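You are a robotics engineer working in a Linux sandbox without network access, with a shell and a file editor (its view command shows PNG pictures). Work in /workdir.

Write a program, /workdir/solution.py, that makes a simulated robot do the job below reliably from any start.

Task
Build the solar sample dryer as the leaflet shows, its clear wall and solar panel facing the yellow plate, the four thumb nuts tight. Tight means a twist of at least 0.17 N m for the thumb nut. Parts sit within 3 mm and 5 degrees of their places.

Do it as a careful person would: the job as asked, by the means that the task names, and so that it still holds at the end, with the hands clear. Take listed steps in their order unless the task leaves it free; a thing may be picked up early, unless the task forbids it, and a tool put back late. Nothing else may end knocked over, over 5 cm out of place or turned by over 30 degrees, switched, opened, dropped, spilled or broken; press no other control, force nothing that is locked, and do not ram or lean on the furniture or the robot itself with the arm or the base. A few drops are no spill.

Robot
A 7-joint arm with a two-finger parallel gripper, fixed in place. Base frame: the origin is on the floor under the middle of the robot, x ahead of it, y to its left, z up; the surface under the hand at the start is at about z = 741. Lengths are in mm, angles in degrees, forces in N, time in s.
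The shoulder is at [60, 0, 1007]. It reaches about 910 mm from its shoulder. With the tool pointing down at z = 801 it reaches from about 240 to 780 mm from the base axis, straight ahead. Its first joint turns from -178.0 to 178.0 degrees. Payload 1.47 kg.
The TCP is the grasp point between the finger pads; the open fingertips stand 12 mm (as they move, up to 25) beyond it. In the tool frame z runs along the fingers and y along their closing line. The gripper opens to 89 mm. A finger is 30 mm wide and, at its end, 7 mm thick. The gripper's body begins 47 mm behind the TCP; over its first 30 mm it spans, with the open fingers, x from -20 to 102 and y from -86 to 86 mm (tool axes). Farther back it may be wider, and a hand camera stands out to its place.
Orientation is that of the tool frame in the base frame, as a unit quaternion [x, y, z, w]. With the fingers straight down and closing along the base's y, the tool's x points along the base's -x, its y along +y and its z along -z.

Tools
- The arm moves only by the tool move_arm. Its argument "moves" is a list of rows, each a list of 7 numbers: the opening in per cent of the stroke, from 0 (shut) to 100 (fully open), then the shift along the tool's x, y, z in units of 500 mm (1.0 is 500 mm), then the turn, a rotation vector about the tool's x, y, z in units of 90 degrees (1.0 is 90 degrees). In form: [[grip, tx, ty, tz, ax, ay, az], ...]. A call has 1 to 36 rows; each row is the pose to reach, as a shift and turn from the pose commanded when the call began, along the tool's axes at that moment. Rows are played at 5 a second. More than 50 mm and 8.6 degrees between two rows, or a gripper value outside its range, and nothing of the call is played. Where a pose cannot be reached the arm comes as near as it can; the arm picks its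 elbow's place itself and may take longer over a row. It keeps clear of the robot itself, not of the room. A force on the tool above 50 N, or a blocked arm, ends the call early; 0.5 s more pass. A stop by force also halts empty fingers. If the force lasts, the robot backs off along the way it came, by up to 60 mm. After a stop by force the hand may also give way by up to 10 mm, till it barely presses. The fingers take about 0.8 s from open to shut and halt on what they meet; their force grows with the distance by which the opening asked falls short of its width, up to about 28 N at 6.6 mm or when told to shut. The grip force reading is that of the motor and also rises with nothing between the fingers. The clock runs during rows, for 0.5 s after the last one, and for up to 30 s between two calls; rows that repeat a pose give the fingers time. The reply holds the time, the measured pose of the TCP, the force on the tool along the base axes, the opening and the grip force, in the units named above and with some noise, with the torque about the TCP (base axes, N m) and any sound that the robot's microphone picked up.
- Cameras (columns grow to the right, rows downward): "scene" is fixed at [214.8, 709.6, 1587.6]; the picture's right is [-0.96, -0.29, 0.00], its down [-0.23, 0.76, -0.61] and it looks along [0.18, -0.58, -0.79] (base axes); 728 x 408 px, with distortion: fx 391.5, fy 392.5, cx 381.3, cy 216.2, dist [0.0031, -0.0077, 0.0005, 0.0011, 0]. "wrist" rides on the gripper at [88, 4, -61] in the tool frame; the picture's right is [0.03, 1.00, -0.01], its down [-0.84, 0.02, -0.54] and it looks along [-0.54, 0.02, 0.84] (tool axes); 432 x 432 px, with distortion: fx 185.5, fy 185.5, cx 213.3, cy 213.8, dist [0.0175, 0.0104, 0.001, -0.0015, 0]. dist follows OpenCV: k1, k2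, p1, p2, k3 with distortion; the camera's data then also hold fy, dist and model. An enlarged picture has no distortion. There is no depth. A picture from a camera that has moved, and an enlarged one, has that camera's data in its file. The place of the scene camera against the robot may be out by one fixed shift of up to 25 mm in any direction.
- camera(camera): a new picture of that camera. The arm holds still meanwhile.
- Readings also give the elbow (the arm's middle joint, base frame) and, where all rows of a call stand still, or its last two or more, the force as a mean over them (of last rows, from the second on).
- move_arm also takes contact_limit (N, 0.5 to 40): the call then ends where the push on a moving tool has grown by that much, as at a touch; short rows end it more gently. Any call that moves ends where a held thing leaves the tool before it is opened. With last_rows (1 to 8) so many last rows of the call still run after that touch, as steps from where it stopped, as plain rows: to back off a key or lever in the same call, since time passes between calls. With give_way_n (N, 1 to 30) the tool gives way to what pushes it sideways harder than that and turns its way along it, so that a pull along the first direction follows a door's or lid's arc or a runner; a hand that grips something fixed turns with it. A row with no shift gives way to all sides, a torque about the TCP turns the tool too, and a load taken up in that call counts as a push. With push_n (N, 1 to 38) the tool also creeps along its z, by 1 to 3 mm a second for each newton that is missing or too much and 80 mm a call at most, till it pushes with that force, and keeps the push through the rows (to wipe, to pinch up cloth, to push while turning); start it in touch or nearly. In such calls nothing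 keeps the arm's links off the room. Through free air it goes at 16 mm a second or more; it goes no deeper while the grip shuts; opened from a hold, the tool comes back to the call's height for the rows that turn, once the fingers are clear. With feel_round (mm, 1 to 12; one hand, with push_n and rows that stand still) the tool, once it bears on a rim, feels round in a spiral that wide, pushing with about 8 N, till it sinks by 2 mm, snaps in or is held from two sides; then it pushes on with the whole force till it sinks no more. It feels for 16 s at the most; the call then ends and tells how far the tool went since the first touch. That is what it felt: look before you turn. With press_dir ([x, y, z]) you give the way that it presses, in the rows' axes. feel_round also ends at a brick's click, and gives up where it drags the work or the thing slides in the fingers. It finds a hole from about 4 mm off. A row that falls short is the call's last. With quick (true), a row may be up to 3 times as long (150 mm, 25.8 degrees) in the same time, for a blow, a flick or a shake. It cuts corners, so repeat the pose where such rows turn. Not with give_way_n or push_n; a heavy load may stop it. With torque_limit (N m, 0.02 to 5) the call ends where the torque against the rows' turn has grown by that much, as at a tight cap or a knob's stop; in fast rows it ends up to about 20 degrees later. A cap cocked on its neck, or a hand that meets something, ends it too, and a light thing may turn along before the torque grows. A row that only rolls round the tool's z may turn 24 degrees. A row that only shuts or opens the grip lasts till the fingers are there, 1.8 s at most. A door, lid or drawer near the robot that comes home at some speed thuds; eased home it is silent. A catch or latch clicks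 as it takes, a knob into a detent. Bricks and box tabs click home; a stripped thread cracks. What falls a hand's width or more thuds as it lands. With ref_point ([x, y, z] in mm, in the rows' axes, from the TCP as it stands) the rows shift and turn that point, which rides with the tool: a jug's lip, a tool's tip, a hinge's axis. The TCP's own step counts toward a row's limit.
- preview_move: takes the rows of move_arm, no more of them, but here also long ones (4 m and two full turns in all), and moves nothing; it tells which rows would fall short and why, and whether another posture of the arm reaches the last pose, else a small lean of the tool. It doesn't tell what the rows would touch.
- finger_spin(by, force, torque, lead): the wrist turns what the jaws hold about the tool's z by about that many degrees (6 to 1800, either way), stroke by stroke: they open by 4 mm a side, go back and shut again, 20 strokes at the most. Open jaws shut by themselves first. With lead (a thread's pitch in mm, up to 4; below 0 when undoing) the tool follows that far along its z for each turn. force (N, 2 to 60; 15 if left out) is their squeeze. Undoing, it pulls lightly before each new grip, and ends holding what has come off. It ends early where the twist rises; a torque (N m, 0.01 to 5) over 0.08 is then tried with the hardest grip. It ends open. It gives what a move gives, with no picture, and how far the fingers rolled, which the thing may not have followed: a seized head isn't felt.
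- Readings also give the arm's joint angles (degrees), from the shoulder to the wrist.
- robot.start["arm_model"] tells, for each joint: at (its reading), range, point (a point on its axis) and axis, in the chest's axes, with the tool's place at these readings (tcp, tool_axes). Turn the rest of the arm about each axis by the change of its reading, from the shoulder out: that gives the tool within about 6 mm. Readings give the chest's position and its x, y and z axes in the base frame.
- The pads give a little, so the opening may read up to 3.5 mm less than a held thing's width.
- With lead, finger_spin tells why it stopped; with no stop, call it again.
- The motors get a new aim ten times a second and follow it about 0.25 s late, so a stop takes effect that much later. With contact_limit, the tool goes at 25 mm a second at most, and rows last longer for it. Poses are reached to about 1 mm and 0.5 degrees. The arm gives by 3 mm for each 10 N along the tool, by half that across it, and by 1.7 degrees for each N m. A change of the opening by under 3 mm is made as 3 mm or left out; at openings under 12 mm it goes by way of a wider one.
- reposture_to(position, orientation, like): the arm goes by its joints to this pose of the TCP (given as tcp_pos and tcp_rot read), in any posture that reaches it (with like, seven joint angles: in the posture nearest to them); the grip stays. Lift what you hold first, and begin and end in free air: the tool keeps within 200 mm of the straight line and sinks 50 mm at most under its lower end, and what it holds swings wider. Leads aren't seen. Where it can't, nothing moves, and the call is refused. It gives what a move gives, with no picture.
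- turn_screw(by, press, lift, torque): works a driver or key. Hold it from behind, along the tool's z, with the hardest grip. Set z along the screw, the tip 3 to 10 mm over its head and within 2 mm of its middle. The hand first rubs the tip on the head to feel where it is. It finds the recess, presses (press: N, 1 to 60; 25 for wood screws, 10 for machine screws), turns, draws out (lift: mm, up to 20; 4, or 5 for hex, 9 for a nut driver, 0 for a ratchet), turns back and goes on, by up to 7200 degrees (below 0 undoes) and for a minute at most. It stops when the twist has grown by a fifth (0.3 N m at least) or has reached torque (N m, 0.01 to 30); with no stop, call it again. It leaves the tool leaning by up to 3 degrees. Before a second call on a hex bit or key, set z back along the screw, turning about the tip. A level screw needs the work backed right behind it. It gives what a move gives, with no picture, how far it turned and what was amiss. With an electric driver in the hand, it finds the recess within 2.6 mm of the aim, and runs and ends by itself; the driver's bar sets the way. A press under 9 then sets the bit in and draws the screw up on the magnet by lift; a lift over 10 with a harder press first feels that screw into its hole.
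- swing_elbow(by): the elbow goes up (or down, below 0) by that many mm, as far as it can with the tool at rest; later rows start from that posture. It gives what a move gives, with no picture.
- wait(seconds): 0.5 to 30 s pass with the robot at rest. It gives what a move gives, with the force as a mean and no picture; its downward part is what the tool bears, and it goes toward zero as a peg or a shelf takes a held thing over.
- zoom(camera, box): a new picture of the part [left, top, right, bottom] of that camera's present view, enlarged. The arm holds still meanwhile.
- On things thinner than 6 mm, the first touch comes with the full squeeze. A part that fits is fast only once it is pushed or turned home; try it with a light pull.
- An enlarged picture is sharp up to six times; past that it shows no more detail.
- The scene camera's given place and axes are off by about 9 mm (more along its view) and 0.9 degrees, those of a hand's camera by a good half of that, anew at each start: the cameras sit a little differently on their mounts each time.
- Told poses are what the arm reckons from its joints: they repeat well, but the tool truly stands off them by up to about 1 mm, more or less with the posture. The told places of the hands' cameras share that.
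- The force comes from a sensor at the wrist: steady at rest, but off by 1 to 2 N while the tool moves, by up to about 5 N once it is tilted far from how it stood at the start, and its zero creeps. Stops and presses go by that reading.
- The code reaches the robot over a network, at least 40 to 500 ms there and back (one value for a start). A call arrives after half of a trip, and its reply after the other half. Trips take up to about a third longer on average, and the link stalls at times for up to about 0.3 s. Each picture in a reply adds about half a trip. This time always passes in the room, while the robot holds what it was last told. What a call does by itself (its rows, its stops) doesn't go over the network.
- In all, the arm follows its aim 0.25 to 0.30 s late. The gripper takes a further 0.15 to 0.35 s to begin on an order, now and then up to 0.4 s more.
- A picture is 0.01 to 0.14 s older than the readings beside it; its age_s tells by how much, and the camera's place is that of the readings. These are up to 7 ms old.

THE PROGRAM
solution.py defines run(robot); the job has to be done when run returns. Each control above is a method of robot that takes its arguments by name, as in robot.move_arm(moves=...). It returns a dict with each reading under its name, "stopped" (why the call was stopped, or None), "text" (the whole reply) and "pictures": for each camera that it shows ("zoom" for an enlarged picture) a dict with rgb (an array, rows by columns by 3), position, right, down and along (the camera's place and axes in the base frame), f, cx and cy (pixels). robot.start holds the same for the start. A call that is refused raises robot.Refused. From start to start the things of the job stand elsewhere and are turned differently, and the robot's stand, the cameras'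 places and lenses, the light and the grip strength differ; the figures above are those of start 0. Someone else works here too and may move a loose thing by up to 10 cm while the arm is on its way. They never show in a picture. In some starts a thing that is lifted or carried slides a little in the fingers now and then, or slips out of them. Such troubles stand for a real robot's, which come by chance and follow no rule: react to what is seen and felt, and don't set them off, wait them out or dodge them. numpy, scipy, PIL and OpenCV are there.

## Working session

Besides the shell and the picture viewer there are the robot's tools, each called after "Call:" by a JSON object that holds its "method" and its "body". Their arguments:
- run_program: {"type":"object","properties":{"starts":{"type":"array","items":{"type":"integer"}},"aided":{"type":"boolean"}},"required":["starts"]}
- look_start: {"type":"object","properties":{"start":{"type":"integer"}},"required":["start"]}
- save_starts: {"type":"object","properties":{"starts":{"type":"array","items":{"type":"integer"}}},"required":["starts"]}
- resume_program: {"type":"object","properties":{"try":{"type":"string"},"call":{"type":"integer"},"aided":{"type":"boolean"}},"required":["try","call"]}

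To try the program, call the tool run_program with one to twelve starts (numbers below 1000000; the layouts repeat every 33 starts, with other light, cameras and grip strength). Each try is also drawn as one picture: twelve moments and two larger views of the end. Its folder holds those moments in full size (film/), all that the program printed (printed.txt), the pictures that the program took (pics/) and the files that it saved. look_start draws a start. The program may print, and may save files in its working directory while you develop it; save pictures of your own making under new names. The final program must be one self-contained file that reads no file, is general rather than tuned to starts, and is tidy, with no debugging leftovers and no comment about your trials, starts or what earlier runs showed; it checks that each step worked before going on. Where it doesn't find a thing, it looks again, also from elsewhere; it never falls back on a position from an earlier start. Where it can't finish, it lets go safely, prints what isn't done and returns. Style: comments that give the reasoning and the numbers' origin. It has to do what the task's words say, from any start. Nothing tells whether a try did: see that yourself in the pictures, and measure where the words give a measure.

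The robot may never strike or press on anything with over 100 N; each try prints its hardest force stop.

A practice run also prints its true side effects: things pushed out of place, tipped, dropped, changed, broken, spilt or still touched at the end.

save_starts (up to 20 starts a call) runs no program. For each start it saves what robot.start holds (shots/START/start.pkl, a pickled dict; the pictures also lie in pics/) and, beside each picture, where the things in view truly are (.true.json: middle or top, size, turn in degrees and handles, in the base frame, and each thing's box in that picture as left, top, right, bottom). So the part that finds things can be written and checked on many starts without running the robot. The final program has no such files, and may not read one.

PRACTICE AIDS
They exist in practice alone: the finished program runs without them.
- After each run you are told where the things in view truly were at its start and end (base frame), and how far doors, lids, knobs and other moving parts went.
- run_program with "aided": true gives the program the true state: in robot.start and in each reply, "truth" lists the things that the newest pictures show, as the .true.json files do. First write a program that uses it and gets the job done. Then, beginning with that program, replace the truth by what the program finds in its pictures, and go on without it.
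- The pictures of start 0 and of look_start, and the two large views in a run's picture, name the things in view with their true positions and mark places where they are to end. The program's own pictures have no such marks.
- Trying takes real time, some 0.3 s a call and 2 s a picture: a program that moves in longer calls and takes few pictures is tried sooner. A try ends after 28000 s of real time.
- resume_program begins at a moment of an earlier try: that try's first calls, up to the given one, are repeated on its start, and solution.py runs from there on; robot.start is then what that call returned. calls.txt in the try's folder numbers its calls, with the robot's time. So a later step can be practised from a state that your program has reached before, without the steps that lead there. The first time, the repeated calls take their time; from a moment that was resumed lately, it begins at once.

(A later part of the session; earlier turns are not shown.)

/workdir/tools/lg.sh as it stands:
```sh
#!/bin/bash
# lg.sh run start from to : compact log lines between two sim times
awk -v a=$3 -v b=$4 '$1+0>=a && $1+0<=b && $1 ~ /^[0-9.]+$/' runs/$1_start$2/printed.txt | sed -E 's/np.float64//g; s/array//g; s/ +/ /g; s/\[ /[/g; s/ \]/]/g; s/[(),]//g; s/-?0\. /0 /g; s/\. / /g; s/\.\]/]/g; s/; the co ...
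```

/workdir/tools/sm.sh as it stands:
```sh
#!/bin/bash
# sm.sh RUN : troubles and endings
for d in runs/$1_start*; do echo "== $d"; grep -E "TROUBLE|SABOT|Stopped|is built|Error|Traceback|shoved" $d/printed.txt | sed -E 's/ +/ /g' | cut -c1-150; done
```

Call:
{"method": "run_program", "body": {"starts": [66,68,69,70,72,73,75,44,78,80,83,85], "aided": true}}

```text
start 66: the program ran to its end; ended at 2764 s after 998 calls; force stops 0; side effects: none; picture: runs/027_start66/film.png
truly, at the start (base frame, mm): dryer base middle [445.0, -73.0, 804.0], turned -90.0 degrees; grooved post middle [285.0, -177.0, 787.0], turned 171.0 degrees; grooved post middle [433.0, -547.0, 787.0], turned 27.0 degrees; grooved post middle [508.0, -237.0, 787.0], turned 141.0 degrees; grooved post middle [293.0, -122.0, 787.0], turned -175.0 degrees; louvred wall middle [505.0, 177.0, 788.0], turned -95.0 degrees; louvred wall middle [539.0, 174.0, 788.0], turned -95.0 degrees; clear wall middle [574.0, 171.0, 788.0], turned -95.0 degrees; black wall middle [609.0, 168.0, 788.0], turned -95.0 degrees; drying screen middle [366.0, 176.0, 760.0], turned -103.0 degrees; drying screen middle [455.0, 451.0, 760.0], turned -126.0 degrees; dryer roof middle [340.0, -344.0, 754.0], turned 179.0 degrees; dryer fan middle [600.0, -71.0, 755.0], turned -162.0 degrees; square mast middle [389.0, -485.0, 783.0], turned -95.0 degrees; solar panel middle [517.0, -453.0, 763.0], turned -174.0 degrees; thumb nut middle [457.0, 137.0, 748.0], turned 68.0 degrees
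truly, at the end (base frame, mm): dryer base middle [444.0, -73.0, 804.0], turned -90.0 degrees; grooved post middle [381.0, 9.0, 804.0], turned 179.0 degrees; grooved post middle [382.0, -156.0, 804.0], turned 90.0 degrees; grooved post middle [508.0, -155.0, 804.0], turned 178.0 degrees; louvred wall middle [445.0, -155.0, 805.0], turned 1.0 degrees; clear wall middle [382.0, -73.0, 805.0], turned 91.0 degrees; drying screen middle [444.0, -73.0, 781.0], turned 90.0 degrees; drying screen middle [445.0, -73.0, 818.0], turned 91.0 degrees; dryer roof middle [444.0, -73.0, 862.0], turned -90.0 degrees; dryer fan middle [444.0, -72.0, 869.0], turned -179.0 degrees; square mast middle [502.0, -72.0, 892.0], turned -90.0 degrees; solar panel middle [501.0, -72.0, 932.0], turned -90.0 degrees; thumb nut middle [507.0, 10.0, 862.0], turned 168.0 degrees; thumb nut middle [382.0, -155.0, 862.0], turned 95.0 degrees; thumb nut middle [381.0, 9.0, 862.0], turned 162.0 degrees; thumb nut middle [508.0, -155.0, 862.0], turned 112.0 degrees

start 68: the program ran to its end; ended at 1911 s after 746 calls; force stops 0; side effects: none; picture: runs/027_start68/film.png
truly, at the start (base frame, mm): dryer base middle [548.0, 258.0, 814.0], turned 173.0 degrees; grooved post middle [483.0, 122.0, 797.0], turned 79.0 degrees; grooved post middle [300.0, -210.0, 797.0], turned 96.0 degrees; grooved post middle [381.0, 188.0, 797.0], turned -109.0 degrees; grooved post middle [390.0, 126.0, 797.0], turned 17.0 degrees; louvred wall middle [491.0, 470.0, 797.0], turned -94.0 degrees; louvred wall middle [527.0, 467.0, 797.0], turned -94.0 degrees; clear wall middle [563.0, 465.0, 797.0], turned -94.0 degrees; black wall middle [599.0, 463.0, 797.0], turned -94.0 degrees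; drying screen middle [346.0, 452.0, 768.0], turned -82.0 degrees; drying screen middle [413.0, 718.0, 768.0], turned 135.0 degrees; dryer roof middle [360.0, -44.0, 762.0], turned 15.0 degrees; dryer fan middle [718.0, -111.0, 763.0], turned 104.0 degrees; square mast middle [390.0, -195.0, 793.0], turned -94.0 degrees; solar panel middle [472.0, -244.0, 772.0], turned -174.0 degrees; thumb nut middle [266.0, 418.0, 756.0], turned -6.0 degrees
truly, at the end (base frame, mm): dryer base middle [548.0, 258.0, 814.0], turned 172.0 degrees; grooved post middle [623.0, 182.0, 814.0], turned 85.0 degrees; grooved post middle [472.0, 334.0, 814.0], turned -97.0 degrees; grooved post middle [455.0, 205.0, 814.0], turned -100.0 degrees; louvred wall middle [463.0, 269.0, 815.0], turned 82.0 degrees; black wall middle [539.0, 194.0, 815.0], turned 172.0 degrees; drying screen middle [548.0, 258.0, 828.0], turned 172.0 degrees; dryer roof middle [548.0, 258.0, 874.0], turned 172.0 degrees; dryer fan middle [548.0, 258.0, 881.0], turned 82.0 degrees; square mast middle [541.0, 199.0, 904.0], turned -98.0 degrees; solar panel middle [541.0, 200.0, 947.0], turned 172.0 degrees; thumb nut middle [472.0, 334.0, 874.0], turned -118.0 degrees; thumb nut middle [641.0, 311.0, 874.0], turned -10.0 degrees; thumb nut middle [623.0, 182.0, 874.0], turned 171.0 degrees; thumb nut middle [455.0, 205.0, 874.0], turned -131.0 degrees; leaflet middle [790.0, 225.0, 882.0], turned -91.0 degrees

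start 69: the program ran to its end; ended at 3042 s after 1193 calls; force stops 0; side effects: none; picture: runs/027_start69/film.png
truly, at the start (base frame, mm): dryer base middle [421.0, 416.0, 806.0], turned -38.0 degrees; grooved post middle [749.0, 273.0, 791.0], turned 157.0 degrees; grooved post middle [367.0, 181.0, 791.0], turned 90.0 degrees; grooved post middle [601.0, 394.0, 791.0], turned -67.0 degrees; grooved post middle [537.0, 471.0, 791.0], turned -75.0 degrees; louvred wall middle [283.0, 581.0, 791.0], turned -46.0 degrees; louvred wall middle [307.0, 604.0, 791.0], turned -46.0 degrees; clear wall middle [356.0, 650.0, 791.0], turned -46.0 degrees; black wall middle [332.0, 627.0, 791.0], turned -46.0 degrees; drying screen middle [235.0, 365.0, 764.0], turned -45.0 degrees; drying screen middle [92.0, 574.0, 764.0], turned 109.0 degrees; dryer roof middle [569.0, 155.0, 758.0], turned -47.0 degrees; dryer fan middle [637.0, 24.0, 759.0], turned 40.0 degrees; square mast middle [704.0, 56.0, 787.0], turned -46.0 degrees; solar panel middle [827.0, 64.0, 767.0], turned -135.0 degrees; thumb nut middle [441.0, 224.0, 753.0], turned 140.0 degrees
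truly, at the end (base frame, mm): dryer base middle [422.0, 420.0, 806.0], turned -40.0 degrees; grooved post middle [444.0, 323.0, 806.0], turned -131.0 degrees; grooved post middle [322.0, 424.0, 806.0], turned 141.0 degrees; grooved post middle [521.0, 416.0, 806.0], turned -41.0 degrees; louvred wall middle [482.0, 369.0, 808.0], turned -129.0 degrees; clear wall middle [382.0, 374.0, 808.0], turned -39.0 degrees; drying screen middle [421.0, 420.0, 785.0], turned -40.0 degrees; drying screen middle [421.0, 421.0, 820.0], turned -40.0 degrees; dryer roof middle [421.0, 420.0, 863.0], turned -39.0 degrees; dryer fan middle [421.0, 420.0, 869.0], turned 50.0 degrees; square mast middle [456.0, 463.0, 891.0], turned 51.0 degrees; solar panel middle [456.0, 463.0, 931.0], turned -40.0 degrees; thumb nut middle [444.0, 323.0, 863.0], turned -49.0 degrees; thumb nut middle [399.0, 517.0, 863.0], turned 11.0 degrees; thumb nut middle [322.0, 424.0, 863.0], turned -141.0 degrees; thumb nut middle [521.0, 416.0, 863.0], turned 113.0 degrees

start 70: the program ran to its end; ended at 1128 s after 622 calls; force stops 0; side effects: none; picture: runs/027_start70/film.png
truly, at the start (base frame, mm): dryer base middle [390.0, 460.0, 809.0], turned 33.0 degrees; grooved post middle [738.0, 195.0, 793.0], turned -38.0 degrees; grooved post middle [735.0, -10.0, 793.0], turned -17.0 degrees; grooved post middle [231.0, 251.0, 793.0], turned 62.0 degrees; grooved post middle [578.0, 9.0, 793.0], turned 136.0 degrees; louvred wall middle [212.0, 540.0, 794.0], turned -44.0 degrees; louvred wall middle [235.0, 564.0, 794.0], turned -44.0 degrees; clear wall middle [259.0, 588.0, 794.0], turned -44.0 degrees; black wall middle [282.0, 612.0, 794.0], turned -44.0 degrees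; drying screen middle [147.0, 424.0, 767.0], turned -52.0 degrees; drying screen middle [-81.0, 611.0, 767.0], turned 107.0 degrees; dryer roof middle [473.0, 126.0, 761.0], turned -36.0 degrees; dryer fan middle [555.0, 314.0, 762.0], turned 151.0 degrees; square mast middle [661.0, 56.0, 790.0], turned -26.0 degrees; solar panel middle [700.0, 287.0, 770.0], turned 35.0 degrees; thumb nut middle [210.0, 474.0, 756.0], turned 114.0 degrees
truly, at the end (base frame, mm): dryer base middle [390.0, 460.0, 809.0], turned 33.0 degrees; grooved post middle [290.0, 467.0, 809.0], turned -57.0 degrees; grooved post middle [423.0, 554.0, 809.0], turned 123.0 degrees; grooved post middle [357.0, 366.0, 809.0], turned 122.0 degrees; louvred wall middle [324.0, 417.0, 811.0], turned -57.0 degrees; black wall middle [358.0, 511.0, 811.0], turned -147.0 degrees; drying screen middle [391.0, 460.0, 823.0], turned 34.0 degrees; dryer roof middle [390.0, 460.0, 866.0], turned 33.0 degrees; dryer fan middle [566.0, 293.0, 762.0], turned 130.0 degrees; square mast middle [661.0, 56.0, 790.0], turned -26.0 degrees; solar panel middle [700.0, 287.0, 770.0], turned 35.0 degrees; thumb nut middle [333.0, 533.0, 760.0], turned 41.0 degrees; thumb nut middle [236.0, 307.0, 756.0], turned 35.0 degrees; thumb nut middle [408.0, 246.0, 756.0], turned -37.0 degrees; thumb nut middle [44.0, 498.0, 756.0], turned 85.0 degrees; leaflet middle [598.0, 600.0, 873.0], turned -44.0 degrees

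start 72: the program ran to its end; ended at 1905 s after 704 calls; force stops 0; side effects: none; picture: runs/027_start72/film.png
truly, at the start (base frame, mm): dryer base middle [486.0, 31.0, 807.0], turned -96.0 degrees; grooved post middle [317.0, 136.0, 790.0], turned 104.0 degrees; grooved post middle [375.0, -393.0, 790.0], turned -12.0 degrees; grooved post middle [612.0, 173.0, 790.0], turned -114.0 degrees; grooved post middle [624.0, 7.0, 790.0], turned 40.0 degrees; louvred wall middle [472.0, 310.0, 791.0], turned -87.0 degrees; louvred wall middle [508.0, 312.0, 791.0], turned -87.0 degrees; clear wall middle [543.0, 314.0, 791.0], turned -87.0 degrees; black wall middle [578.0, 315.0, 791.0], turned -87.0 degrees; drying screen middle [319.0, 318.0, 762.0], turned 14.0 degrees; drying screen middle [397.0, 550.0, 762.0], turned -8.0 degrees; dryer roof middle [426.0, -183.0, 756.0], turned -95.0 degrees; dryer fan middle [712.0, -379.0, 757.0], turned -89.0 degrees; square mast middle [446.0, -361.0, 786.0], turned -87.0 degrees; solar panel middle [607.0, -254.0, 766.0], turned -163.0 degrees; thumb nut middle [428.0, 268.0, 751.0], turned 112.0 degrees
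truly, at the end (base frame, mm): dryer base middle [485.0, 30.0, 807.0], turned -96.0 degrees; grooved post middle [431.0, 119.0, 807.0], turned -95.0 degrees; grooved post middle [414.0, -45.0, 807.0], turned -6.0 degrees; grooved post middle [540.0, -59.0, 807.0], turned -8.0 degrees; louvred wall middle [476.0, -52.0, 808.0], turned 174.0 degrees; clear wall middle [422.0, 36.0, 808.0], turned -96.0 degrees; drying screen middle [485.0, 31.0, 784.0], turned -96.0 degrees; drying screen middle [485.0, 30.0, 821.0], turned 84.0 degrees; dryer roof middle [486.0, 30.0, 866.0], turned -96.0 degrees; dryer fan middle [486.0, 30.0, 873.0], turned -96.0 degrees; square mast middle [544.0, 24.0, 896.0], turned -6.0 degrees; solar panel middle [543.0, 24.0, 937.0], turned -96.0 degrees; thumb nut middle [431.0, 119.0, 866.0], turned -174.0 degrees; thumb nut middle [557.0, 106.0, 866.0], turned -17.0 degrees; thumb nut middle [540.0, -59.0, 866.0], turned 7.0 degrees; thumb nut middle [414.0, -46.0, 866.0], turned 88.0 degrees

start 73: the program ran to its end; ended at 2379 s after 1031 calls; force stops 0; side effects: none; picture: runs/027_start73/film.png
truly, at the start (base frame, mm): dryer base middle [551.0, 398.0, 806.0], turned -116.0 degrees; grooved post middle [428.0, 185.0, 790.0], turned 53.0 degrees; grooved post middle [693.0, -10.0, 790.0], turned -128.0 degrees; grooved post middle [709.0, 285.0, 790.0], turned 57.0 degrees; grooved post middle [871.0, 11.0, 790.0], turned 32.0 degrees; louvred wall middle [316.0, 569.0, 790.0], turned -44.0 degrees; louvred wall middle [340.0, 594.0, 790.0], turned -44.0 degrees; clear wall middle [363.0, 618.0, 790.0], turned -44.0 degrees; black wall middle [387.0, 642.0, 790.0], turned -44.0 degrees; drying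 screen middle [213.0, 494.0, 763.0], turned 106.0 degrees; drying screen middle [186.0, 717.0, 763.0], turned 80.0 degrees; dryer roof middle [594.0, 126.0, 757.0], turned -59.0 degrees; dryer fan middle [734.0, 183.0, 758.0], turned 151.0 degrees; square mast middle [755.0, 60.0, 786.0], turned -44.0 degrees; solar panel middle [880.0, 199.0, 766.0], turned -116.0 degrees; thumb nut middle [396.0, 425.0, 752.0], turned -113.0 degrees
truly, at the end (base frame, mm): dryer base middle [549.0, 392.0, 806.0], turned -118.0 degrees; grooved post middle [641.0, 435.0, 806.0], turned 155.0 degrees; grooved post middle [567.0, 292.0, 806.0], turned 152.0 degrees; grooved post middle [458.0, 349.0, 806.0], turned -118.0 degrees; louvred wall middle [512.0, 321.0, 807.0], turned 153.0 degrees; black wall middle [605.0, 364.0, 807.0], turned -118.0 degrees; drying screen middle [549.0, 391.0, 820.0], turned 62.0 degrees; dryer roof middle [549.0, 393.0, 863.0], turned -118.0 degrees; dryer fan middle [549.0, 393.0, 870.0], turned -118.0 degrees; square mast middle [600.0, 367.0, 892.0], turned 62.0 degrees; solar panel middle [599.0, 367.0, 932.0], turned -118.0 degrees; thumb nut middle [641.0, 435.0, 863.0], turned -141.0 degrees; thumb nut middle [567.0, 292.0, 863.0], turned 1.0 degrees; thumb nut middle [458.0, 349.0, 863.0], turned 79.0 degrees; thumb nut middle [532.0, 492.0, 863.0], turned 36.0 degrees; leaflet middle [715.0, 636.0, 871.0], turned -47.0 degrees

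start 75: the program ran to its end; ended at 777 s after 441 calls; force stops 0; side effects: none; picture: runs/027_start75/film.png
truly, at the start (base frame, mm): dryer base middle [457.0, 350.0, 795.0], turned -55.0 degrees; grooved post middle [532.0, 467.0, 779.0], turned 140.0 degrees; grooved post middle [582.0, 400.0, 779.0], turned -52.0 degrees; grooved post middle [492.0, 20.0, 779.0], turned 22.0 degrees; grooved post middle [720.0, 255.0, 779.0], turned 8.0 degrees; louvred wall middle [311.0, 533.0, 780.0], turned -46.0 degrees; louvred wall middle [336.0, 557.0, 780.0], turned -46.0 degrees; clear wall middle [386.0, 605.0, 780.0], turned -46.0 degrees; black wall middle [361.0, 581.0, 780.0], turned -46.0 degrees; drying screen middle [260.0, 408.0, 752.0], turned 48.0 degrees; drying screen middle [123.0, 505.0, 752.0], turned -134.0 degrees; dryer roof middle [583.0, 94.0, 746.0], turned -37.0 degrees; dryer fan middle [810.0, -18.0, 747.0], turned 67.0 degrees; square mast middle [748.0, 27.0, 775.0], turned -55.0 degrees; solar panel middle [822.0, 175.0, 755.0], turned 151.0 degrees; thumb nut middle [361.0, 183.0, 740.0], turned -97.0 degrees
truly, at the end (base frame, mm): dryer base middle [457.0, 350.0, 795.0], turned -55.0 degrees; grooved post middle [462.0, 452.0, 795.0], turned 126.0 degrees; grooved post middle [555.0, 318.0, 795.0], turned -58.0 degrees; grooved post middle [452.0, 247.0, 795.0], turned 34.0 degrees; grooved post middle [360.0, 381.0, 795.0], turned 34.0 degrees; louvred wall middle [412.0, 416.0, 797.0], turned -146.0 degrees; louvred wall middle [503.0, 283.0, 797.0], turned -145.0 degrees; clear wall middle [122.0, 663.0, 736.0], turned 9.0 degrees; black wall middle [509.0, 385.0, 797.0], turned -55.0 degrees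; drying screen middle [457.0, 349.0, 773.0], turned 124.0 degrees; drying screen middle [458.0, 349.0, 809.0], turned -56.0 degrees; dryer roof middle [583.0, 94.0, 746.0], turned -37.0 degrees; dryer fan middle [810.0, -18.0, 747.0], turned 67.0 degrees; square mast middle [748.0, 27.0, 775.0], turned -55.0 degrees; solar panel middle [822.0, 175.0, 755.0], turned 151.0 degrees; thumb nut middle [361.0, 183.0, 740.0], turned -97.0 degrees

start 44: the program ran to its end; ended at 1147 s after 552 calls; force stops 0; side effects: none; picture: runs/027_start44/film.png
truly, at the start (base frame, mm): dryer base middle [398.0, 334.0, 798.0], turned -41.0 degrees; grooved post middle [640.0, 383.0, 781.0], turned -150.0 degrees; grooved post middle [501.0, 439.0, 781.0], turned 30.0 degrees; grooved post middle [689.0, 212.0, 781.0], turned -103.0 degrees; grooved post middle [495.0, 206.0, 781.0], turned -64.0 degrees; louvred wall middle [218.0, 523.0, 782.0], turned -38.0 degrees; louvred wall middle [241.0, 552.0, 782.0], turned -38.0 degrees; clear wall middle [263.0, 580.0, 782.0], turned -38.0 degrees; black wall middle [285.0, 608.0, 782.0], turned -38.0 degrees; drying screen middle [117.0, 454.0, 753.0], turned -71.0 degrees; drying screen middle [-3.0, 613.0, 753.0], turned -121.0 degrees; dryer roof middle [563.0, 111.0, 747.0], turned -137.0 degrees; dryer fan middle [571.0, 296.0, 748.0], turned 5.0 degrees; square mast middle [710.0, 65.0, 777.0], turned -38.0 degrees; solar panel middle [857.0, 124.0, 756.0], turned 54.0 degrees; thumb nut middle [320.0, 213.0, 741.0], turned -128.0 degrees
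truly, at the end (base frame, mm): dryer base middle [399.0, 334.0, 798.0], turned -41.0 degrees; grooved post middle [292.0, 341.0, 798.0], turned -131.0 degrees; grooved post middle [505.0, 327.0, 798.0], turned 47.0 degrees; grooved post middle [419.0, 230.0, 798.0], turned -40.0 degrees; louvred wall middle [462.0, 278.0, 800.0], turned -131.0 degrees; clear wall middle [355.0, 286.0, 800.0], turned 138.0 degrees; black wall middle [442.0, 383.0, 800.0], turned 139.0 degrees; drying screen middle [399.0, 334.0, 775.0], turned 139.0 degrees; drying screen middle [399.0, 334.0, 812.0], turned 139.0 degrees; dryer roof middle [399.0, 335.0, 858.0], turned -42.0 degrees; dryer fan middle [571.0, 296.0, 748.0], turned 5.0 degrees; square mast middle [710.0, 65.0, 777.0], turned -38.0 degrees; solar panel middle [857.0, 124.0, 756.0], turned 54.0 degrees; thumb nut middle [505.0, 327.0, 858.0], turned -14.0 degrees; thumb nut middle [264.0, 393.0, 745.0], turned 75.0 degrees; thumb nut middle [203.0, 292.0, 741.0], turned -101.0 degrees

start 78: the program ran to its end; ended at 1816 s after 672 calls; force stops 0; side effects: none; picture: runs/027_start78/film.png
truly, at the start (base frame, mm): dryer base middle [471.0, 56.0, 794.0], turned -157.0 degrees; grooved post middle [611.0, -235.0, 778.0], turned 46.0 degrees; grooved post middle [750.0, -294.0, 778.0], turned 10.0 degrees; grooved post middle [667.0, -121.0, 778.0], turned -157.0 degrees; grooved post middle [574.0, -21.0, 778.0], turned -152.0 degrees; louvred wall middle [438.0, 315.0, 779.0], turned -76.0 degrees; louvred wall middle [471.0, 324.0, 779.0], turned -76.0 degrees; clear wall middle [504.0, 332.0, 779.0], turned -76.0 degrees; black wall middle [537.0, 341.0, 779.0], turned -76.0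 degrees; drying screen middle [335.0, 258.0, 752.0], turned 103.0 degrees; drying screen middle [380.0, 507.0, 752.0], turned -30.0 degrees; dryer roof middle [464.0, -191.0, 746.0], turned -81.0 degrees; dryer fan middle [598.0, -140.0, 747.0], turned 65.0 degrees; square mast middle [550.0, -348.0, 775.0], turned -76.0 degrees; solar panel middle [704.0, -197.0, 755.0], turned 86.0 degrees; thumb nut middle [339.0, -46.0, 740.0], turned 113.0 degrees
truly, at the end (base frame, mm): dryer base middle [471.0, 57.0, 794.0], turned -156.0 degrees; grooved post middle [520.0, 144.0, 794.0], turned 115.0 degrees; grooved post middle [374.0, 81.0, 794.0], turned -66.0 degrees; clear wall middle [448.0, 112.0, 796.0], turned -157.0 degrees; drying screen middle [471.0, 57.0, 772.0], turned 24.0 degrees; drying screen middle [472.0, 56.0, 808.0], turned 23.0 degrees; dryer roof middle [472.0, 56.0, 851.0], turned -156.0 degrees; dryer fan middle [472.0, 56.0, 858.0], turned 114.0 degrees; square mast middle [495.0, 5.0, 880.0], turned 24.0 degrees; solar panel middle [494.0, 6.0, 919.0], turned -156.0 degrees; thumb nut middle [422.0, -31.0, 851.0], turned 33.0 degrees; thumb nut middle [374.0, 81.0, 851.0], turned -138.0 degrees; thumb nut middle [569.0, 32.0, 851.0], turned 29.0 degrees; thumb nut middle [520.0, 145.0, 851.0], turned 125.0 degrees; leaflet middle [760.0, 258.0, 858.0], turned -79.0 degrees

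start 80: the program ran to its end; ended at 839 s after 433 calls; force stops 0; side effects: none; picture: runs/027_start80/film.png
truly, at the start (base frame, mm): dryer base middle [449.0, 230.0, 793.0], turned -65.0 degrees; grooved post middle [606.0, 160.0, 777.0], turned 125.0 degrees; grooved post middle [685.0, 239.0, 777.0], turned 18.0 degrees; grooved post middle [586.0, 113.0, 777.0], turned -46.0 degrees; grooved post middle [373.0, 78.0, 777.0], turned -162.0 degrees; louvred wall middle [451.0, 458.0, 778.0], turned -75.0 degrees; louvred wall middle [484.0, 466.0, 778.0], turned -75.0 degrees; clear wall middle [548.0, 484.0, 778.0], turned 105.0 degrees; black wall middle [516.0, 475.0, 778.0], turned 105.0 degrees; drying screen middle [337.0, 414.0, 751.0], turned 159.0 degrees; drying screen middle [299.0, 637.0, 751.0], turned 142.0 degrees; dryer roof middle [483.0, -62.0, 745.0], turned -90.0 degrees; dryer fan middle [751.0, -7.0, 746.0], turned -54.0 degrees; square mast middle [570.0, -204.0, 773.0], turned -75.0 degrees; solar panel middle [712.0, -184.0, 754.0], turned -35.0 degrees; thumb nut middle [444.0, 592.0, 739.0], turned 117.0 degrees
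truly, at the end (base frame, mm): dryer base middle [449.0, 230.0, 793.0], turned -65.0 degrees; grooved post middle [537.0, 184.0, 793.0], turned 116.0 degrees; grooved post middle [428.0, 132.0, 793.0], turned -65.0 degrees; grooved post middle [361.0, 275.0, 793.0], turned -154.0 degrees; louvred wall middle [482.0, 158.0, 794.0], turned -154.0 degrees; clear wall middle [395.0, 203.0, 794.0], turned 115.0 degrees; drying screen middle [449.0, 230.0, 771.0], turned 115.0 degrees; drying screen middle [449.0, 229.0, 806.0], turned 115.0 degrees; dryer roof middle [451.0, 225.0, 865.0], turned -65.0 degrees; dryer fan middle [751.0, -7.0, 746.0], turned -54.0 degrees; square mast middle [570.0, -204.0, 773.0], turned -75.0 degrees; solar panel middle [712.0, -184.0, 754.0], turned -35.0 degrees; thumb nut middle [444.0, 592.0, 739.0], turned 117.0 degrees; thumb nut middle [340.0, 116.0, 739.0], turned 168.0 degrees; thumb nut middle [655.0, 1.0, 739.0], turned -135.0 degrees

start 83: the program ran to its end; ended at 2011 s after 895 calls; force stops 1, the hardest at 50 N; side effects: none; picture: runs/027_start83/film.png
truly, at the start (base frame, mm): dryer base middle [417.0, 385.0, 804.0], turned 50.0 degrees; grooved post middle [548.0, 300.0, 788.0], turned 106.0 degrees; grooved post middle [676.0, 129.0, 788.0], turned -25.0 degrees; grooved post middle [291.0, 146.0, 788.0], turned 160.0 degrees; grooved post middle [607.0, 42.0, 788.0], turned -51.0 degrees; louvred wall middle [264.0, 539.0, 788.0], turned -54.0 degrees; louvred wall middle [292.0, 560.0, 788.0], turned -54.0 degrees; clear wall middle [321.0, 581.0, 788.0], turned -54.0 degrees; black wall middle [350.0, 602.0, 788.0], turned -54.0 degrees; drying screen middle [168.0,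 493.0, 759.0], turned 27.0 degrees; drying screen middle [47.0, 702.0, 759.0], turned 36.0 degrees; dryer roof middle [476.0, 23.0, 753.0], turned -51.0 degrees; dryer fan middle [610.0, 242.0, 754.0], turned -17.0 degrees; square mast middle [615.0, -34.0, 784.0], turned -54.0 degrees; solar panel middle [776.0, 55.0, 763.0], turned -126.0 degrees; thumb nut middle [190.0, 278.0, 748.0], turned -44.0 degrees
truly, at the end (base frame, mm): dryer base middle [141.0, 344.0, 804.0], turned 149.0 degrees; grooved post middle [36.0, 332.0, 804.0], turned -123.0 degrees; grooved post middle [103.0, 442.0, 804.0], turned 59.0 degrees; louvred wall middle [71.0, 388.0, 806.0], turned -121.0 degrees; drying screen middle [141.0, 345.0, 819.0], turned 149.0 degrees; dryer roof middle [142.0, 344.0, 864.0], turned 149.0 degrees; dryer fan middle [610.0, 242.0, 754.0], turned -17.0 degrees; square mast middle [615.0, -34.0, 784.0], turned -54.0 degrees; solar panel middle [776.0, 55.0, 763.0], turned -126.0 degrees; thumb nut middle [180.0, 246.0, 864.0], turned -166.0 degrees; thumb nut middle [103.0, 442.0, 869.0], turned -12.0 degrees; thumb nut middle [36.0, 332.0, 864.0], turned 149.0 degrees; thumb nut middle [246.0, 356.0, 864.0], turned 152.0 degrees

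start 85: the program ran to its end; ended at 1923 s after 681 calls; force stops 0; side effects: none; picture: runs/027_start85/film.png
truly, at the start (base frame, mm): dryer base middle [498.0, -40.0, 805.0], turned -90.0 degrees; grooved post middle [315.0, 88.0, 789.0], turned -71.0 degrees; grooved post middle [306.0, -105.0, 789.0], turned -4.0 degrees; grooved post middle [576.0, -258.0, 789.0], turned 175.0 degrees; grooved post middle [373.0, -566.0, 789.0], turned 21.0 degrees; louvred wall middle [509.0, 206.0, 789.0], turned -96.0 degrees; louvred wall middle [543.0, 202.0, 789.0], turned -96.0 degrees; clear wall middle [577.0, 198.0, 789.0], turned -96.0 degrees; black wall middle [611.0, 195.0, 789.0], turned -96.0 degrees; drying screen middle [373.0, 223.0, 762.0], turned 162.0 degrees; drying screen middle [481.0, 425.0, 762.0], turned 147.0 degrees; dryer roof middle [374.0, -273.0, 756.0], turned -86.0 degrees; dryer fan middle [628.0, -70.0, 757.0], turned -121.0 degrees; square mast middle [382.0, -455.0, 785.0], turned -96.0 degrees; solar panel middle [562.0, -460.0, 765.0], turned -172.0 degrees; thumb nut middle [233.0, -268.0, 750.0], turned 80.0 degrees
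truly, at the end (base frame, mm): dryer base middle [498.0, -40.0, 805.0], turned -89.0 degrees; grooved post middle [436.0, 40.0, 805.0], turned 90.0 degrees; grooved post middle [560.0, -120.0, 805.0], turned -91.0 degrees; grooved post middle [437.0, -120.0, 805.0], turned 90.0 degrees; louvred wall middle [499.0, -120.0, 806.0], turned -180.0 degrees; clear wall middle [437.0, -40.0, 806.0], turned 90.0 degrees; drying screen middle [498.0, -39.0, 783.0], turned 90.0 degrees; drying screen middle [498.0, -39.0, 818.0], turned 90.0 degrees; dryer roof middle [499.0, -40.0, 862.0], turned -90.0 degrees; dryer fan middle [499.0, -40.0, 869.0], turned -90.0 degrees; square mast middle [556.0, -39.0, 891.0], turned 0.0 degrees; solar panel middle [555.0, -39.0, 931.0], turned -90.0 degrees; thumb nut middle [437.0, -121.0, 862.0], turned -27.0 degrees; thumb nut middle [559.0, 41.0, 862.0], turned 137.0 degrees; thumb nut middle [436.0, 40.0, 862.0], turned 44.0 degrees; thumb nut middle [560.0, -120.0, 862.0], turned -122.0 degrees
```

```bash
cd /workdir; tools/sm.sh 027 | awk '{k=$0; sub(/^ ?[0-9.]+ /,"",k); if (k!=p && !(k ~ /slipped/ && p ~ /SABOTAGE/)) print; p=k}' | sed 's/TROUBLE //'
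```

```text
== runs/027_start44
 232.4 SABOTAGE post 71 75
 607.8 SABOTAGE clear wall 13 110
 951.1 the nut slipped out
Stopped, as the nut was not found. Not done: nut, nut, nut, fan, mast, panel.
== runs/027_start66
 248.4 SABOTAGE post 25 65
 491.3 SABOTAGE black wall 79 103
 672.5 SABOTAGE louvred wall 66 107
 730.6 shoved louvred wall [0.5 0.4 0.7] None
1019.9 the louvred wall does not go in
2344.5 SABOTAGE fan 23 67
2465.8 SABOTAGE base belief moved
2470.5 the base is not where it was
2609.1 SABOTAGE panel 90 108
2672.3 shoved panel [0. 0.7 0.5] None
The dryer is built and its four nuts are tight.
== runs/027_start68
 185.9 SABOTAGE post 39 47
 362.7 the post does not sit right
 594.4 SABOTAGE base belief moved
 597.8 the base is not where it was
1720.3 SABOTAGE fan 44 122
1831.3 SABOTAGE panel 35 112
The dryer is built and its four nuts are tight.
== runs/027_start69
 369.9 the post does not sit right
 495.1 SABOTAGE louvred wall 50 66
 734.6 the louvred wall does not go in
1067.0 shoved louvred wall [0.4 0.1 0.7] None
1121.4 shoved louvred wall [0.3 0.7 0.5] None
1172.3 shoved louvred wall [-0.1 0.9 0.9] None
1220.2 shoved louvred wall [0.1 0.5 0.4] None
1539.4 SABOTAGE clear wall 23 102
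1592.0 shoved clear wall [-0.1 0.6 0.6] None
1627.5 the clear wall is not where it was seen
2886.2 SABOTAGE base belief moved
2890.5 the base is not where it was
The dryer is built and its four nuts are tight.
== runs/027_start70
 535.4 SABOTAGE clear wall 82 90
 731.0 the roof slipped out
 780.0 SABOTAGE base belief moved
 783.8 the base is not where it was
 858.8 the roof slipped out
 944.5 SABOTAGE nut 52 75
Stopped, as the nut was not found. Not done: nut, nut, nut, nut, fan, mast, panel.
== runs/027_start72
 215.6 SABOTAGE post 30 36
 324.2 SABOTAGE post 39 41
 482.3 SABOTAGE louvred wall 71 75
 561.1 SABOTAGE screen 26 110
1800.6 SABOTAGE base belief moved
1804.9 the base is not where it was
The dryer is built and its four nuts are tight.
== runs/027_start73
 181.7 SABOTAGE post 8 44
 299.1 SABOTAGE base belief moved
 303.2 the base is not where it was
 415.1 SABOTAGE post 60 135
 577.1 SABOTAGE louvred wall 44 102
 772.5 SABOTAGE clear wall 40 86
 818.9 shoved clear wall [3.6 4.9 2.2] None
 982.5 SABOTAGE nut 6 39
1225.6 a nut is tight but not down on the roof
1275.6 the nut is caught
1343.5 a nut did not come tight
2263.2 SABOTAGE mast 80 82
The dryer is built and its four nuts are tight.
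== runs/027_start75
 571.6 SABOTAGE clear wall 49 96
 588.8 the clear wall can't be got at
Stopped, as DEV CAP. Not done: clear wall, roof, nut, nut, nut, nut, fan, mast, panel.
== runs/027_start78
 298.2 SABOTAGE post 1 136
 414.6 SABOTAGE base belief moved
 422.3 the base is not where it was
 683.9 SABOTAGE roof 11 85
1752.5 shoved panel [ 1.2 -0.1 1.3] None
The dryer is built and its four nuts are tight.
== runs/027_start80
 419.3 SABOTAGE louvred wall 55 67
 718.6 SABOTAGE roof 86 87
Stopped, as the roof was not found. Not done: roof, nut, nut, nut, nut, fan, mast, panel.
== runs/027_start83
 338.1 SABOTAGE base belief moved
 339.8 SABOTAGE black wall 21 73
 384.2 the base is not where it was
 617.0 SABOTAGE screen 68 139
1164.2 SABOTAGE nut 24 42
1403.7 SABOTAGE nut 5 128
1476.0 the arm did not get where it was sent
1652.9 the nut is caught
1915.2 the fingers met something
1963.4 the nut is caught
1979.3 the nut can't be got at
Stopped, as DEV CAP. Not done: nut, fan, mast, panel.
== runs/027_start85
 199.0 SABOTAGE base belief moved
 201.4 the base is not where it was
 308.4 SABOTAGE post 44 59
 407.0 SABOTAGE post 27 50
 702.1 SABOTAGE screen 130 132
1378.5 SABOTAGE nut 46 61
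The dryer is built and its four nuts are tight.
```

```bash
cd /workdir && tools/lg.sh 027 83 1385 1985 200; ls runs/027_start83 | grep -E "^d(09|1)" | tr '\n' ' '
```

```text
1386.5 host [-0.3 0.1 -0.2 -0.1] [0.65 0.77]
1386.5 align [1.46 -0.78 -1.1] 0.68
1386.5 placed [0.81 2 0.71 108.36]
1386.5 nut down [0.48 0.07]
1386.5 STEP nut
1386.5 plan nut [0 0 0.2 [85 395 768 0 0 1] 13 0 0.1 [42 615 891 0 0 -9]]
1393.6 look nut [-0.7 -0.3 0.1 0 0 -0] [0.96]
1395.6 look nut [0.2 -0.1 0.3 0 0 0] [0.82 0.83]
1400.8 width 23.2 24.14 [-0.02 -0.42 -0.13]
1403.7 SABOTAGE nut 5 128
1406.4 TROUBLE the nut slipped out
1408.5 reposture [43.3 -16.1 38.8 134.6 12.1 58.5 -8.8]
1425.2 keep 6 round
1425.2 found nut [[107 426 743] 1 [0.87 6]]
1425.2 plan nut [0 0 0.5 [84 428 765 0 1 6] 14 0 0.1 [42 615 891 0 0 -9]]
1433.5 look nut [0.2 0.4 -0.8 0.2 -1.1 0] [0.85]
1435.4 look nut [0 -0.1 0.4 -0.1 -0.1 0] [0.78 0.8]
1440.5 width 24.0 24.14 [-0.99 0.25 2.29]
1447.2 host [-0.3 -0.7 -0.1 -0.1] [0.67 0.93]
1449.9 hold [-0.2 0 -0.1 0 -0.3 0] 0.71 0.71
1449.9 pin [-0.13 0.17 0.01 -1.09 -0.13 -0] 0.46
1454.8 down [0.1 0.2 -4.2 0 -0.2 0] [0.7 0.1 -1.4]
1454.8 host [0.2 -0.1 0 -0] [0.72 0.82]
1457.5 hold [0.2 0 0 0 -0.2 -0] 0.68 0.68
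1460.7 host [-0.5 -0.7 0 -0.3] [0.57 0.92]
1463.7 hold [-0.3 -0.1 -0.5 0 0.2 0] 0.69 0.7
1463.7 pin [-0.22 0.16 0.01 -0.75 0 0] 0.51
1468.6 down [0.2 -0.1 -4.2 0 0.1 -0.2] [0.4 0.1 -1.1]
1468.6 host [-0.3 -0.2 -0.1 -0.1] [0.65 0.82]
1471.2 hold [0.2 0 -0.1 0 -0.5 0] 0.68 0.68
1476.0 stopped None [13.1 1.1] [-3.89 -0.99 -15.77] time: 1474.4
1476.0 TROUBLE the arm did not get where it was sent
1480.5 stopped stopped in row 18: the force on the tool passed its limit at 50 N the readings are from after the stop [79.3 2] [0.6 0.9 -9.9] 
1497.9 keep 7 round
1497.9 forget base [411.52 381.85 807.56] [0 4.3 0 -1492.15]
1497.9 found base []
1541.0 reposture [33.4 -38.8 -27.7 131.8 -20.8 72.5 18]
1550.6 reposture [-47.6 -38.6 -27.2 131.9 -20 72.2 17.3]
1566.6 reposture [-44 9.5 25.8 96.9 -5.9 44.4 3.1]
1579.0 reposture [17.7 9.7 28.7 96.9 -6.9 44.7 4.1]
1589.4 keep 8 survey
1589.4 found base [[147 334 808] 0 [0.59 3.57]]
1589.4 reposture [67.8 9.9 30.2 96.7 -7.3 44.7 4.4]
1623.0 plan nut [0 0 0.2 [83 436 888 0 2 -25] 15 0 0.1 [62 266 891 0 0 5]]
1626.7 look nut [1 0.2 -2.9 0.1 -2.2 -3.6] [0.8]
1628.7 look nut [0 0.2 0.5 0 0 0] [0.65 0.5]
1634.4 width 24.0 24.14 [1.03 0.16 -0.09]
1635.5 caught [-2.1 0.9 -0.3] [0.07 0.07 0.02]
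1639.4 caught [-0.7 1.6 -0.9] [0.07 0.05 0.03]
1644.1 caught [-0.2 2.1 -10.5] [0.05 0.03 0.04]
1652.9 TROUBLE the nut is caught
1664.5 keep 9 round
1664.5 plan nut [0 0 0.2 [83 437 886 0 0 9] 15 0 0.1 [62 266 891 0 0 5]]
1674.8 look nut [0.2 0 -0.6 0 0 -3.6] [0.81]
1676.8 look nut [0.1 -0.1 0.4 0 0 -0] [0.72 0.61]
1681.8 width 22.4 24.14 [-0.11 -0.16 -0.02]
1682.9 caught [-0.8 -0.5 -0.1] [-0.01 0.04 0.03]
1686.7 caught [-0.5 1.5 -0.2] [0.01 0 0.03]
1691.5 caught [-0.3 1.6 -10] [-0.04 0.02 0.04]
1700.3 TROUBLE the nut is caught
1711.9 keep 10 round
1711.9 plan nut [0 13 0.2 [83 437 886 0 0 43] 15 13 0.1 [62 266 891 0 0 5]]
1722.7 look nut [0.6 0 -0.4 0 0 -0] [0.8]
1724.7 look nut [-0.2 -0.2 0.4 0 0 -0] [0.73 0.73]
1729.8 width 23.6 24.14 [0.28 -0.23 0.04]
1731.0 caught [-2.1 -0.7 -0.3] [0.01 0.06 0.01]
1735.0 caught [1.1 0.3 -2.2] [0.06 0.02 0.03]
1738.9 caught [-2 -0.9 -0.2] [0 0.05 0.03]
1746.2 TROUBLE the nut is caught
1758.5 keep 11 round
1758.5 plan nut [0 13 0.2 [84 436 886 0 0 -47] 15 13 0.1 [62 266 891 0 0 4]]
1769.2 look nut [0.6 0.6 -0.7 0 0 -0] [0.81]
1771.2 look nut [-0.3 0.2 0.6 0 0 -3.6] [0.63 0.52]
1776.3 width 22.4 24.14 [1.55 0.61 0.25]
1777.6 caught [-2.3 -1.1 -0.2] [0.03 0.09 0.03]
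1781.4 caught [-0.3 -1.2 -0.2] [0.04 0.08 0.01]
1785.4 caught [-0.9 2.7 -8.9] [0 0.02 0.02]
1793.5 TROUBLE the nut is caught
1805.7 travel off [3.25 0.22] [86.3 -53.9 8.3 162.7 13.3 39.3 -10.7] [95.01 -53.38 0 163.46 0.96 37.93 -1.7]
1805.7 keep 12 round
1805.7 plan nut [0 0 0.3 [84 436 886 0 0 -74] 15 0 0.1 [62 266 891 0 0 4]]
1817.0 travel off [3.03 0.36] [86.5 0.9 -4.6 110.7 0.5 68.5 -76] [82.24 0.84 0 111.16 0 68.01 -75.52]
1817.0 look nut [-0.1 0.7 -0.6 0 0 -0] [0.83]
1819.0 look nut [-0.2 0.1 0.4 0 0 -3.6] [0.63 0.61]
1824.2 width 24.0 24.14 [0.36 0.02 0.08]
1825.4 caught [-1.6 -1 0.1] [0.01 0.08 0.02]
1829.3 caught [-0.5 0.1 0] [0.05 0.04 0]
1833.3 caught [-0.4 2.1 -10.3] [0.04 0.09 0.03]
1841.2 TROUBLE the nut is caught
1854.5 keep 13 round
1854.5 plan nut [0 0 0.2 [84 436 886 0 0 -10] 16 0 0.1 [62 266 890 0 0 4]]
1864.9 look nut [1 0 -0.7 0 0 -0] [0.78]
1866.9 look nut [-0.3 0.2 0.4 0 0 -0] [0.57 0.64]
1871.9 width 23.6 24.14 [-0.48 -0.37 0.02]
1873.0 caught [-1.3 1.7 0.1] [0.07 0.07 0.01]
1877.1 caught [-1.3 1.9 -6.4] [0.06 0.05 0.01]
1881.2 caught [-1.2 4.1 -9.4] [0.06 0.04 0.03]
1888.5 TROUBLE the nut is caught
1891.6 travel off [3.53 0.74] [65.5 -54.1 3.9 157.8 5.6 52.8 -5.3] [70.59 -53.91 0 158.42 0.63 51.5 -1.5]
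1893.5 travel off [3.26 0.62] [62.8 -15.1 7.9 122.9 2.6 64.7 -2.7] [72.05 -15.25 0 123.7 0.11 63.56 -0.76]
1895.7 travel off [3.95 0.69] [72.5 -39.3 9.8 155.3 12.7 32.6 -10.1] [82.62 -38.57 0 156.12 0.92 30.47 -1.53]
1899.9 travel off [3.88 0.55] [80.5 -57.1 9.7 158.4 13 55.3 -11.6] [92.96 -56.37 0 159.41 0.65 52.98 -1.55]
1899.9 keep 14 round
1899.9 plan nut [0 2 0.2 [84 438 890 2 -9 20] 16 2 0.1 [62 269 892 1 -10 4]]
1910.0 travel off [3.21 0.88] [67.1 3.9 21.2 105.4 1.2 80.4 25.2] [87.87 3.53 0 105.92 2.44 79.47 23.89]
1910.0 look nut [1 0 -2.9 -1.5 -0.9 -0] [0.84]
1912.0 travel off [4.03 0.55] [63.3 4.6 19 119.4 2 66.3 18.1] [82.09 4.61 0 119.38 3.49 65.56 16.9]
1912.0 look nut [-0.1 -0.2 0.5 0 0 -0] [0.78 0.6]
1914.3 met [-2.46 2.99 -1.39 -0.11 -0.47 0.25] [0.1 -0.1 -0.1] None
1915.2 met [-2.44 2.99 -1.29 -0.11 -0.47 0.25] [0.17 -0.11 -0.08] None
1915.2 TROUBLE the fingers met something
1918.8 travel off [3.66 0.62] [66 -60.2 6.2 159.9 8.6 56.8 -8.1] [74.14 -59.87 0 160.7 0.67 55.17 -1.62]
1920.8 travel off [3.34 0.76] [59.2 -20.5 8.7 127.7 3.8 65.3 -3.8] [69.67 -20.46 0 128.31 0.12 64.15 -0.81]
1923.0 travel off [3.54 0.83] [71.9 -38.2 10.5 154.5 13.5 32.6 -10.7] [82.79 -37.55 0 155.52 0.91 30.05 -1.52]
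1924.9 travel off [3.09 0.64] [71 -15.5 18.1 127.1 6.9 52.3 -5.8] [91.12 -14.63 0 127.63 0.25 51.01 -0.83]
1926.8 travel off [3.58 0.77] [81.3 -50.7 13.8 160.4 19.8 39.1 -15.2] [95.83 -49.37 0 161.71 0.95 35.67 -1.65]
1926.8 keep 15 round
1926.8 plan nut [0 0 0.3 [84 436 886 0 0 80] 16 0 0.1 [62 266 891 0 0 4]]
1938.8 travel off [3.4 0.86] [49.2 1.5 35.5 110.3 -0.8 69.2 82] [84.68 1.06 0 110.9 0 68.05 81.24]
1938.8 look nut [0.4 -0.1 -0.5 0 0 3.6] [0.79]
1940.8 travel off [3.86 0.82] [48.2 -3.2 35 129.3 2.3 54.1 75.2] [83.82 -2.46 0 129.55 0 52.93 76.74]
1940.8 look nut [-0.1 -0.1 0.4 0 0 3.6] [0.74 0.7]
1945.8 width 23.2 24.14 [-0.9 6.7 0.01]
1947.1 caught [-2.1 6.4 -6.1] [0.11 0.07 0.02]
1951.3 caught [-1.5 4.1 -9.1] [0.06 0.09 -0.01]
1955.8 caught [-0.8 2.7 -9.9] [0.13 0.06 0.02]
1963.4 TROUBLE the nut is caught
1964.3 reposture [47.9 -5.5 35 127.1 3.5 57.5 70.4]
1979.3 keep 16 round
1979.3 forget nut [105.01 439.74 881.93] [0.2 6 0.19 -31.38]
1979.3 found nut [[103 442 849] 3 [0.55 1.04]]
1979.3 plan nut [12 13 0.1 [86 478 871 3 0 -16] 15 13 0.1 [64 273 891 0 0 5]]
1979.3 plan nut [14 0 0.2 [87 469 871 3 0 -44] 15 0 0.1 [64 273 891 0 0 5]]
1979.3 plan nut [10 0 0.3 [83 479 871 3 0 12] 15 0 0.1 [64 273 891 0 0 5]]
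1979.3 plan nut [9 0 0.0 [78 506 871 3 0 7] 15 0 0.1 [64 273 891 0 0 5]]
1979.3 plan nut [11 0 0.0 [82 523 871 3 0 11] 15 0 0.1 [64 273 891 0 0 5]]
1979.3 plan nut [13 0 0.0 [87 522 871 3 0 16] 15 0 0.1 [64 273 891 0 0 5]]
1979.3 plan nut [7 0 0.0 [75 474 871 3 0 4] 15 0 0.1 [64 273 891 0 0 5]]
1979.3 plan nut [8 6 1.5 [81 478 873 7 -28 10] 15 6 0.7 [64 280 893 2 -28 5]]
1979.3 plan nut [6 37 6.3 [79 468 870 24 -28 37] 15 37 1.6 [64 288 890 3 -35 5]]
1979.3 TROUBLE the nut can't be got at
d090_sits_nut.jpg d091_pick_nut.jpg d092_round.jpg d093_round.jpg d094_pick_nut.jpg d095_over_nut.jpg d096_over_nut.jpg d097_pin.jpg d098_pin.jpg d099_over_nut.jpg d100_over_nut.jpg d101_sits_nut.jpg d102_sits_nut.jpg d103_sits_nut.jpg d104_sits_nut.jpg d105_pick_nut.jpg d106_round.jpg d107_round.jpg d108_pick_nut.jpg d109_over_nut.jpg d110_over_nut.jpg d111_pin.jpg d112_pin.jpg d113_over_nut.jpg d114_over_nut.jpg d115_over_nut.jpg d116_over_nut.jpg d117_pin.jpg d118_pin.jpg d119_over_nut.jpg d120_over_nut.jpg d121_round.jpg d122_round.jpg d123_pick_nut.jpg d124_round.jpg d125_round.jpg d126_pick_nut.jpg d127_round.jpg d128_round.jpg d129_pick_nut.jpg d130_round.jpg d131_round.jpg d132_pick_nut.jpg d133_round.jpg d134_round.jpg d135_pick_nut.jpg d136_round.jpg d137_round.jpg d138_pick_nut.jpg d139_round.jpg d140_round.jpg d141_pick_nut.jpg d142_round.jpg d143_round.jpg d144_pick_nut.jpg d145_round.jpg d146_round.jpg 
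```

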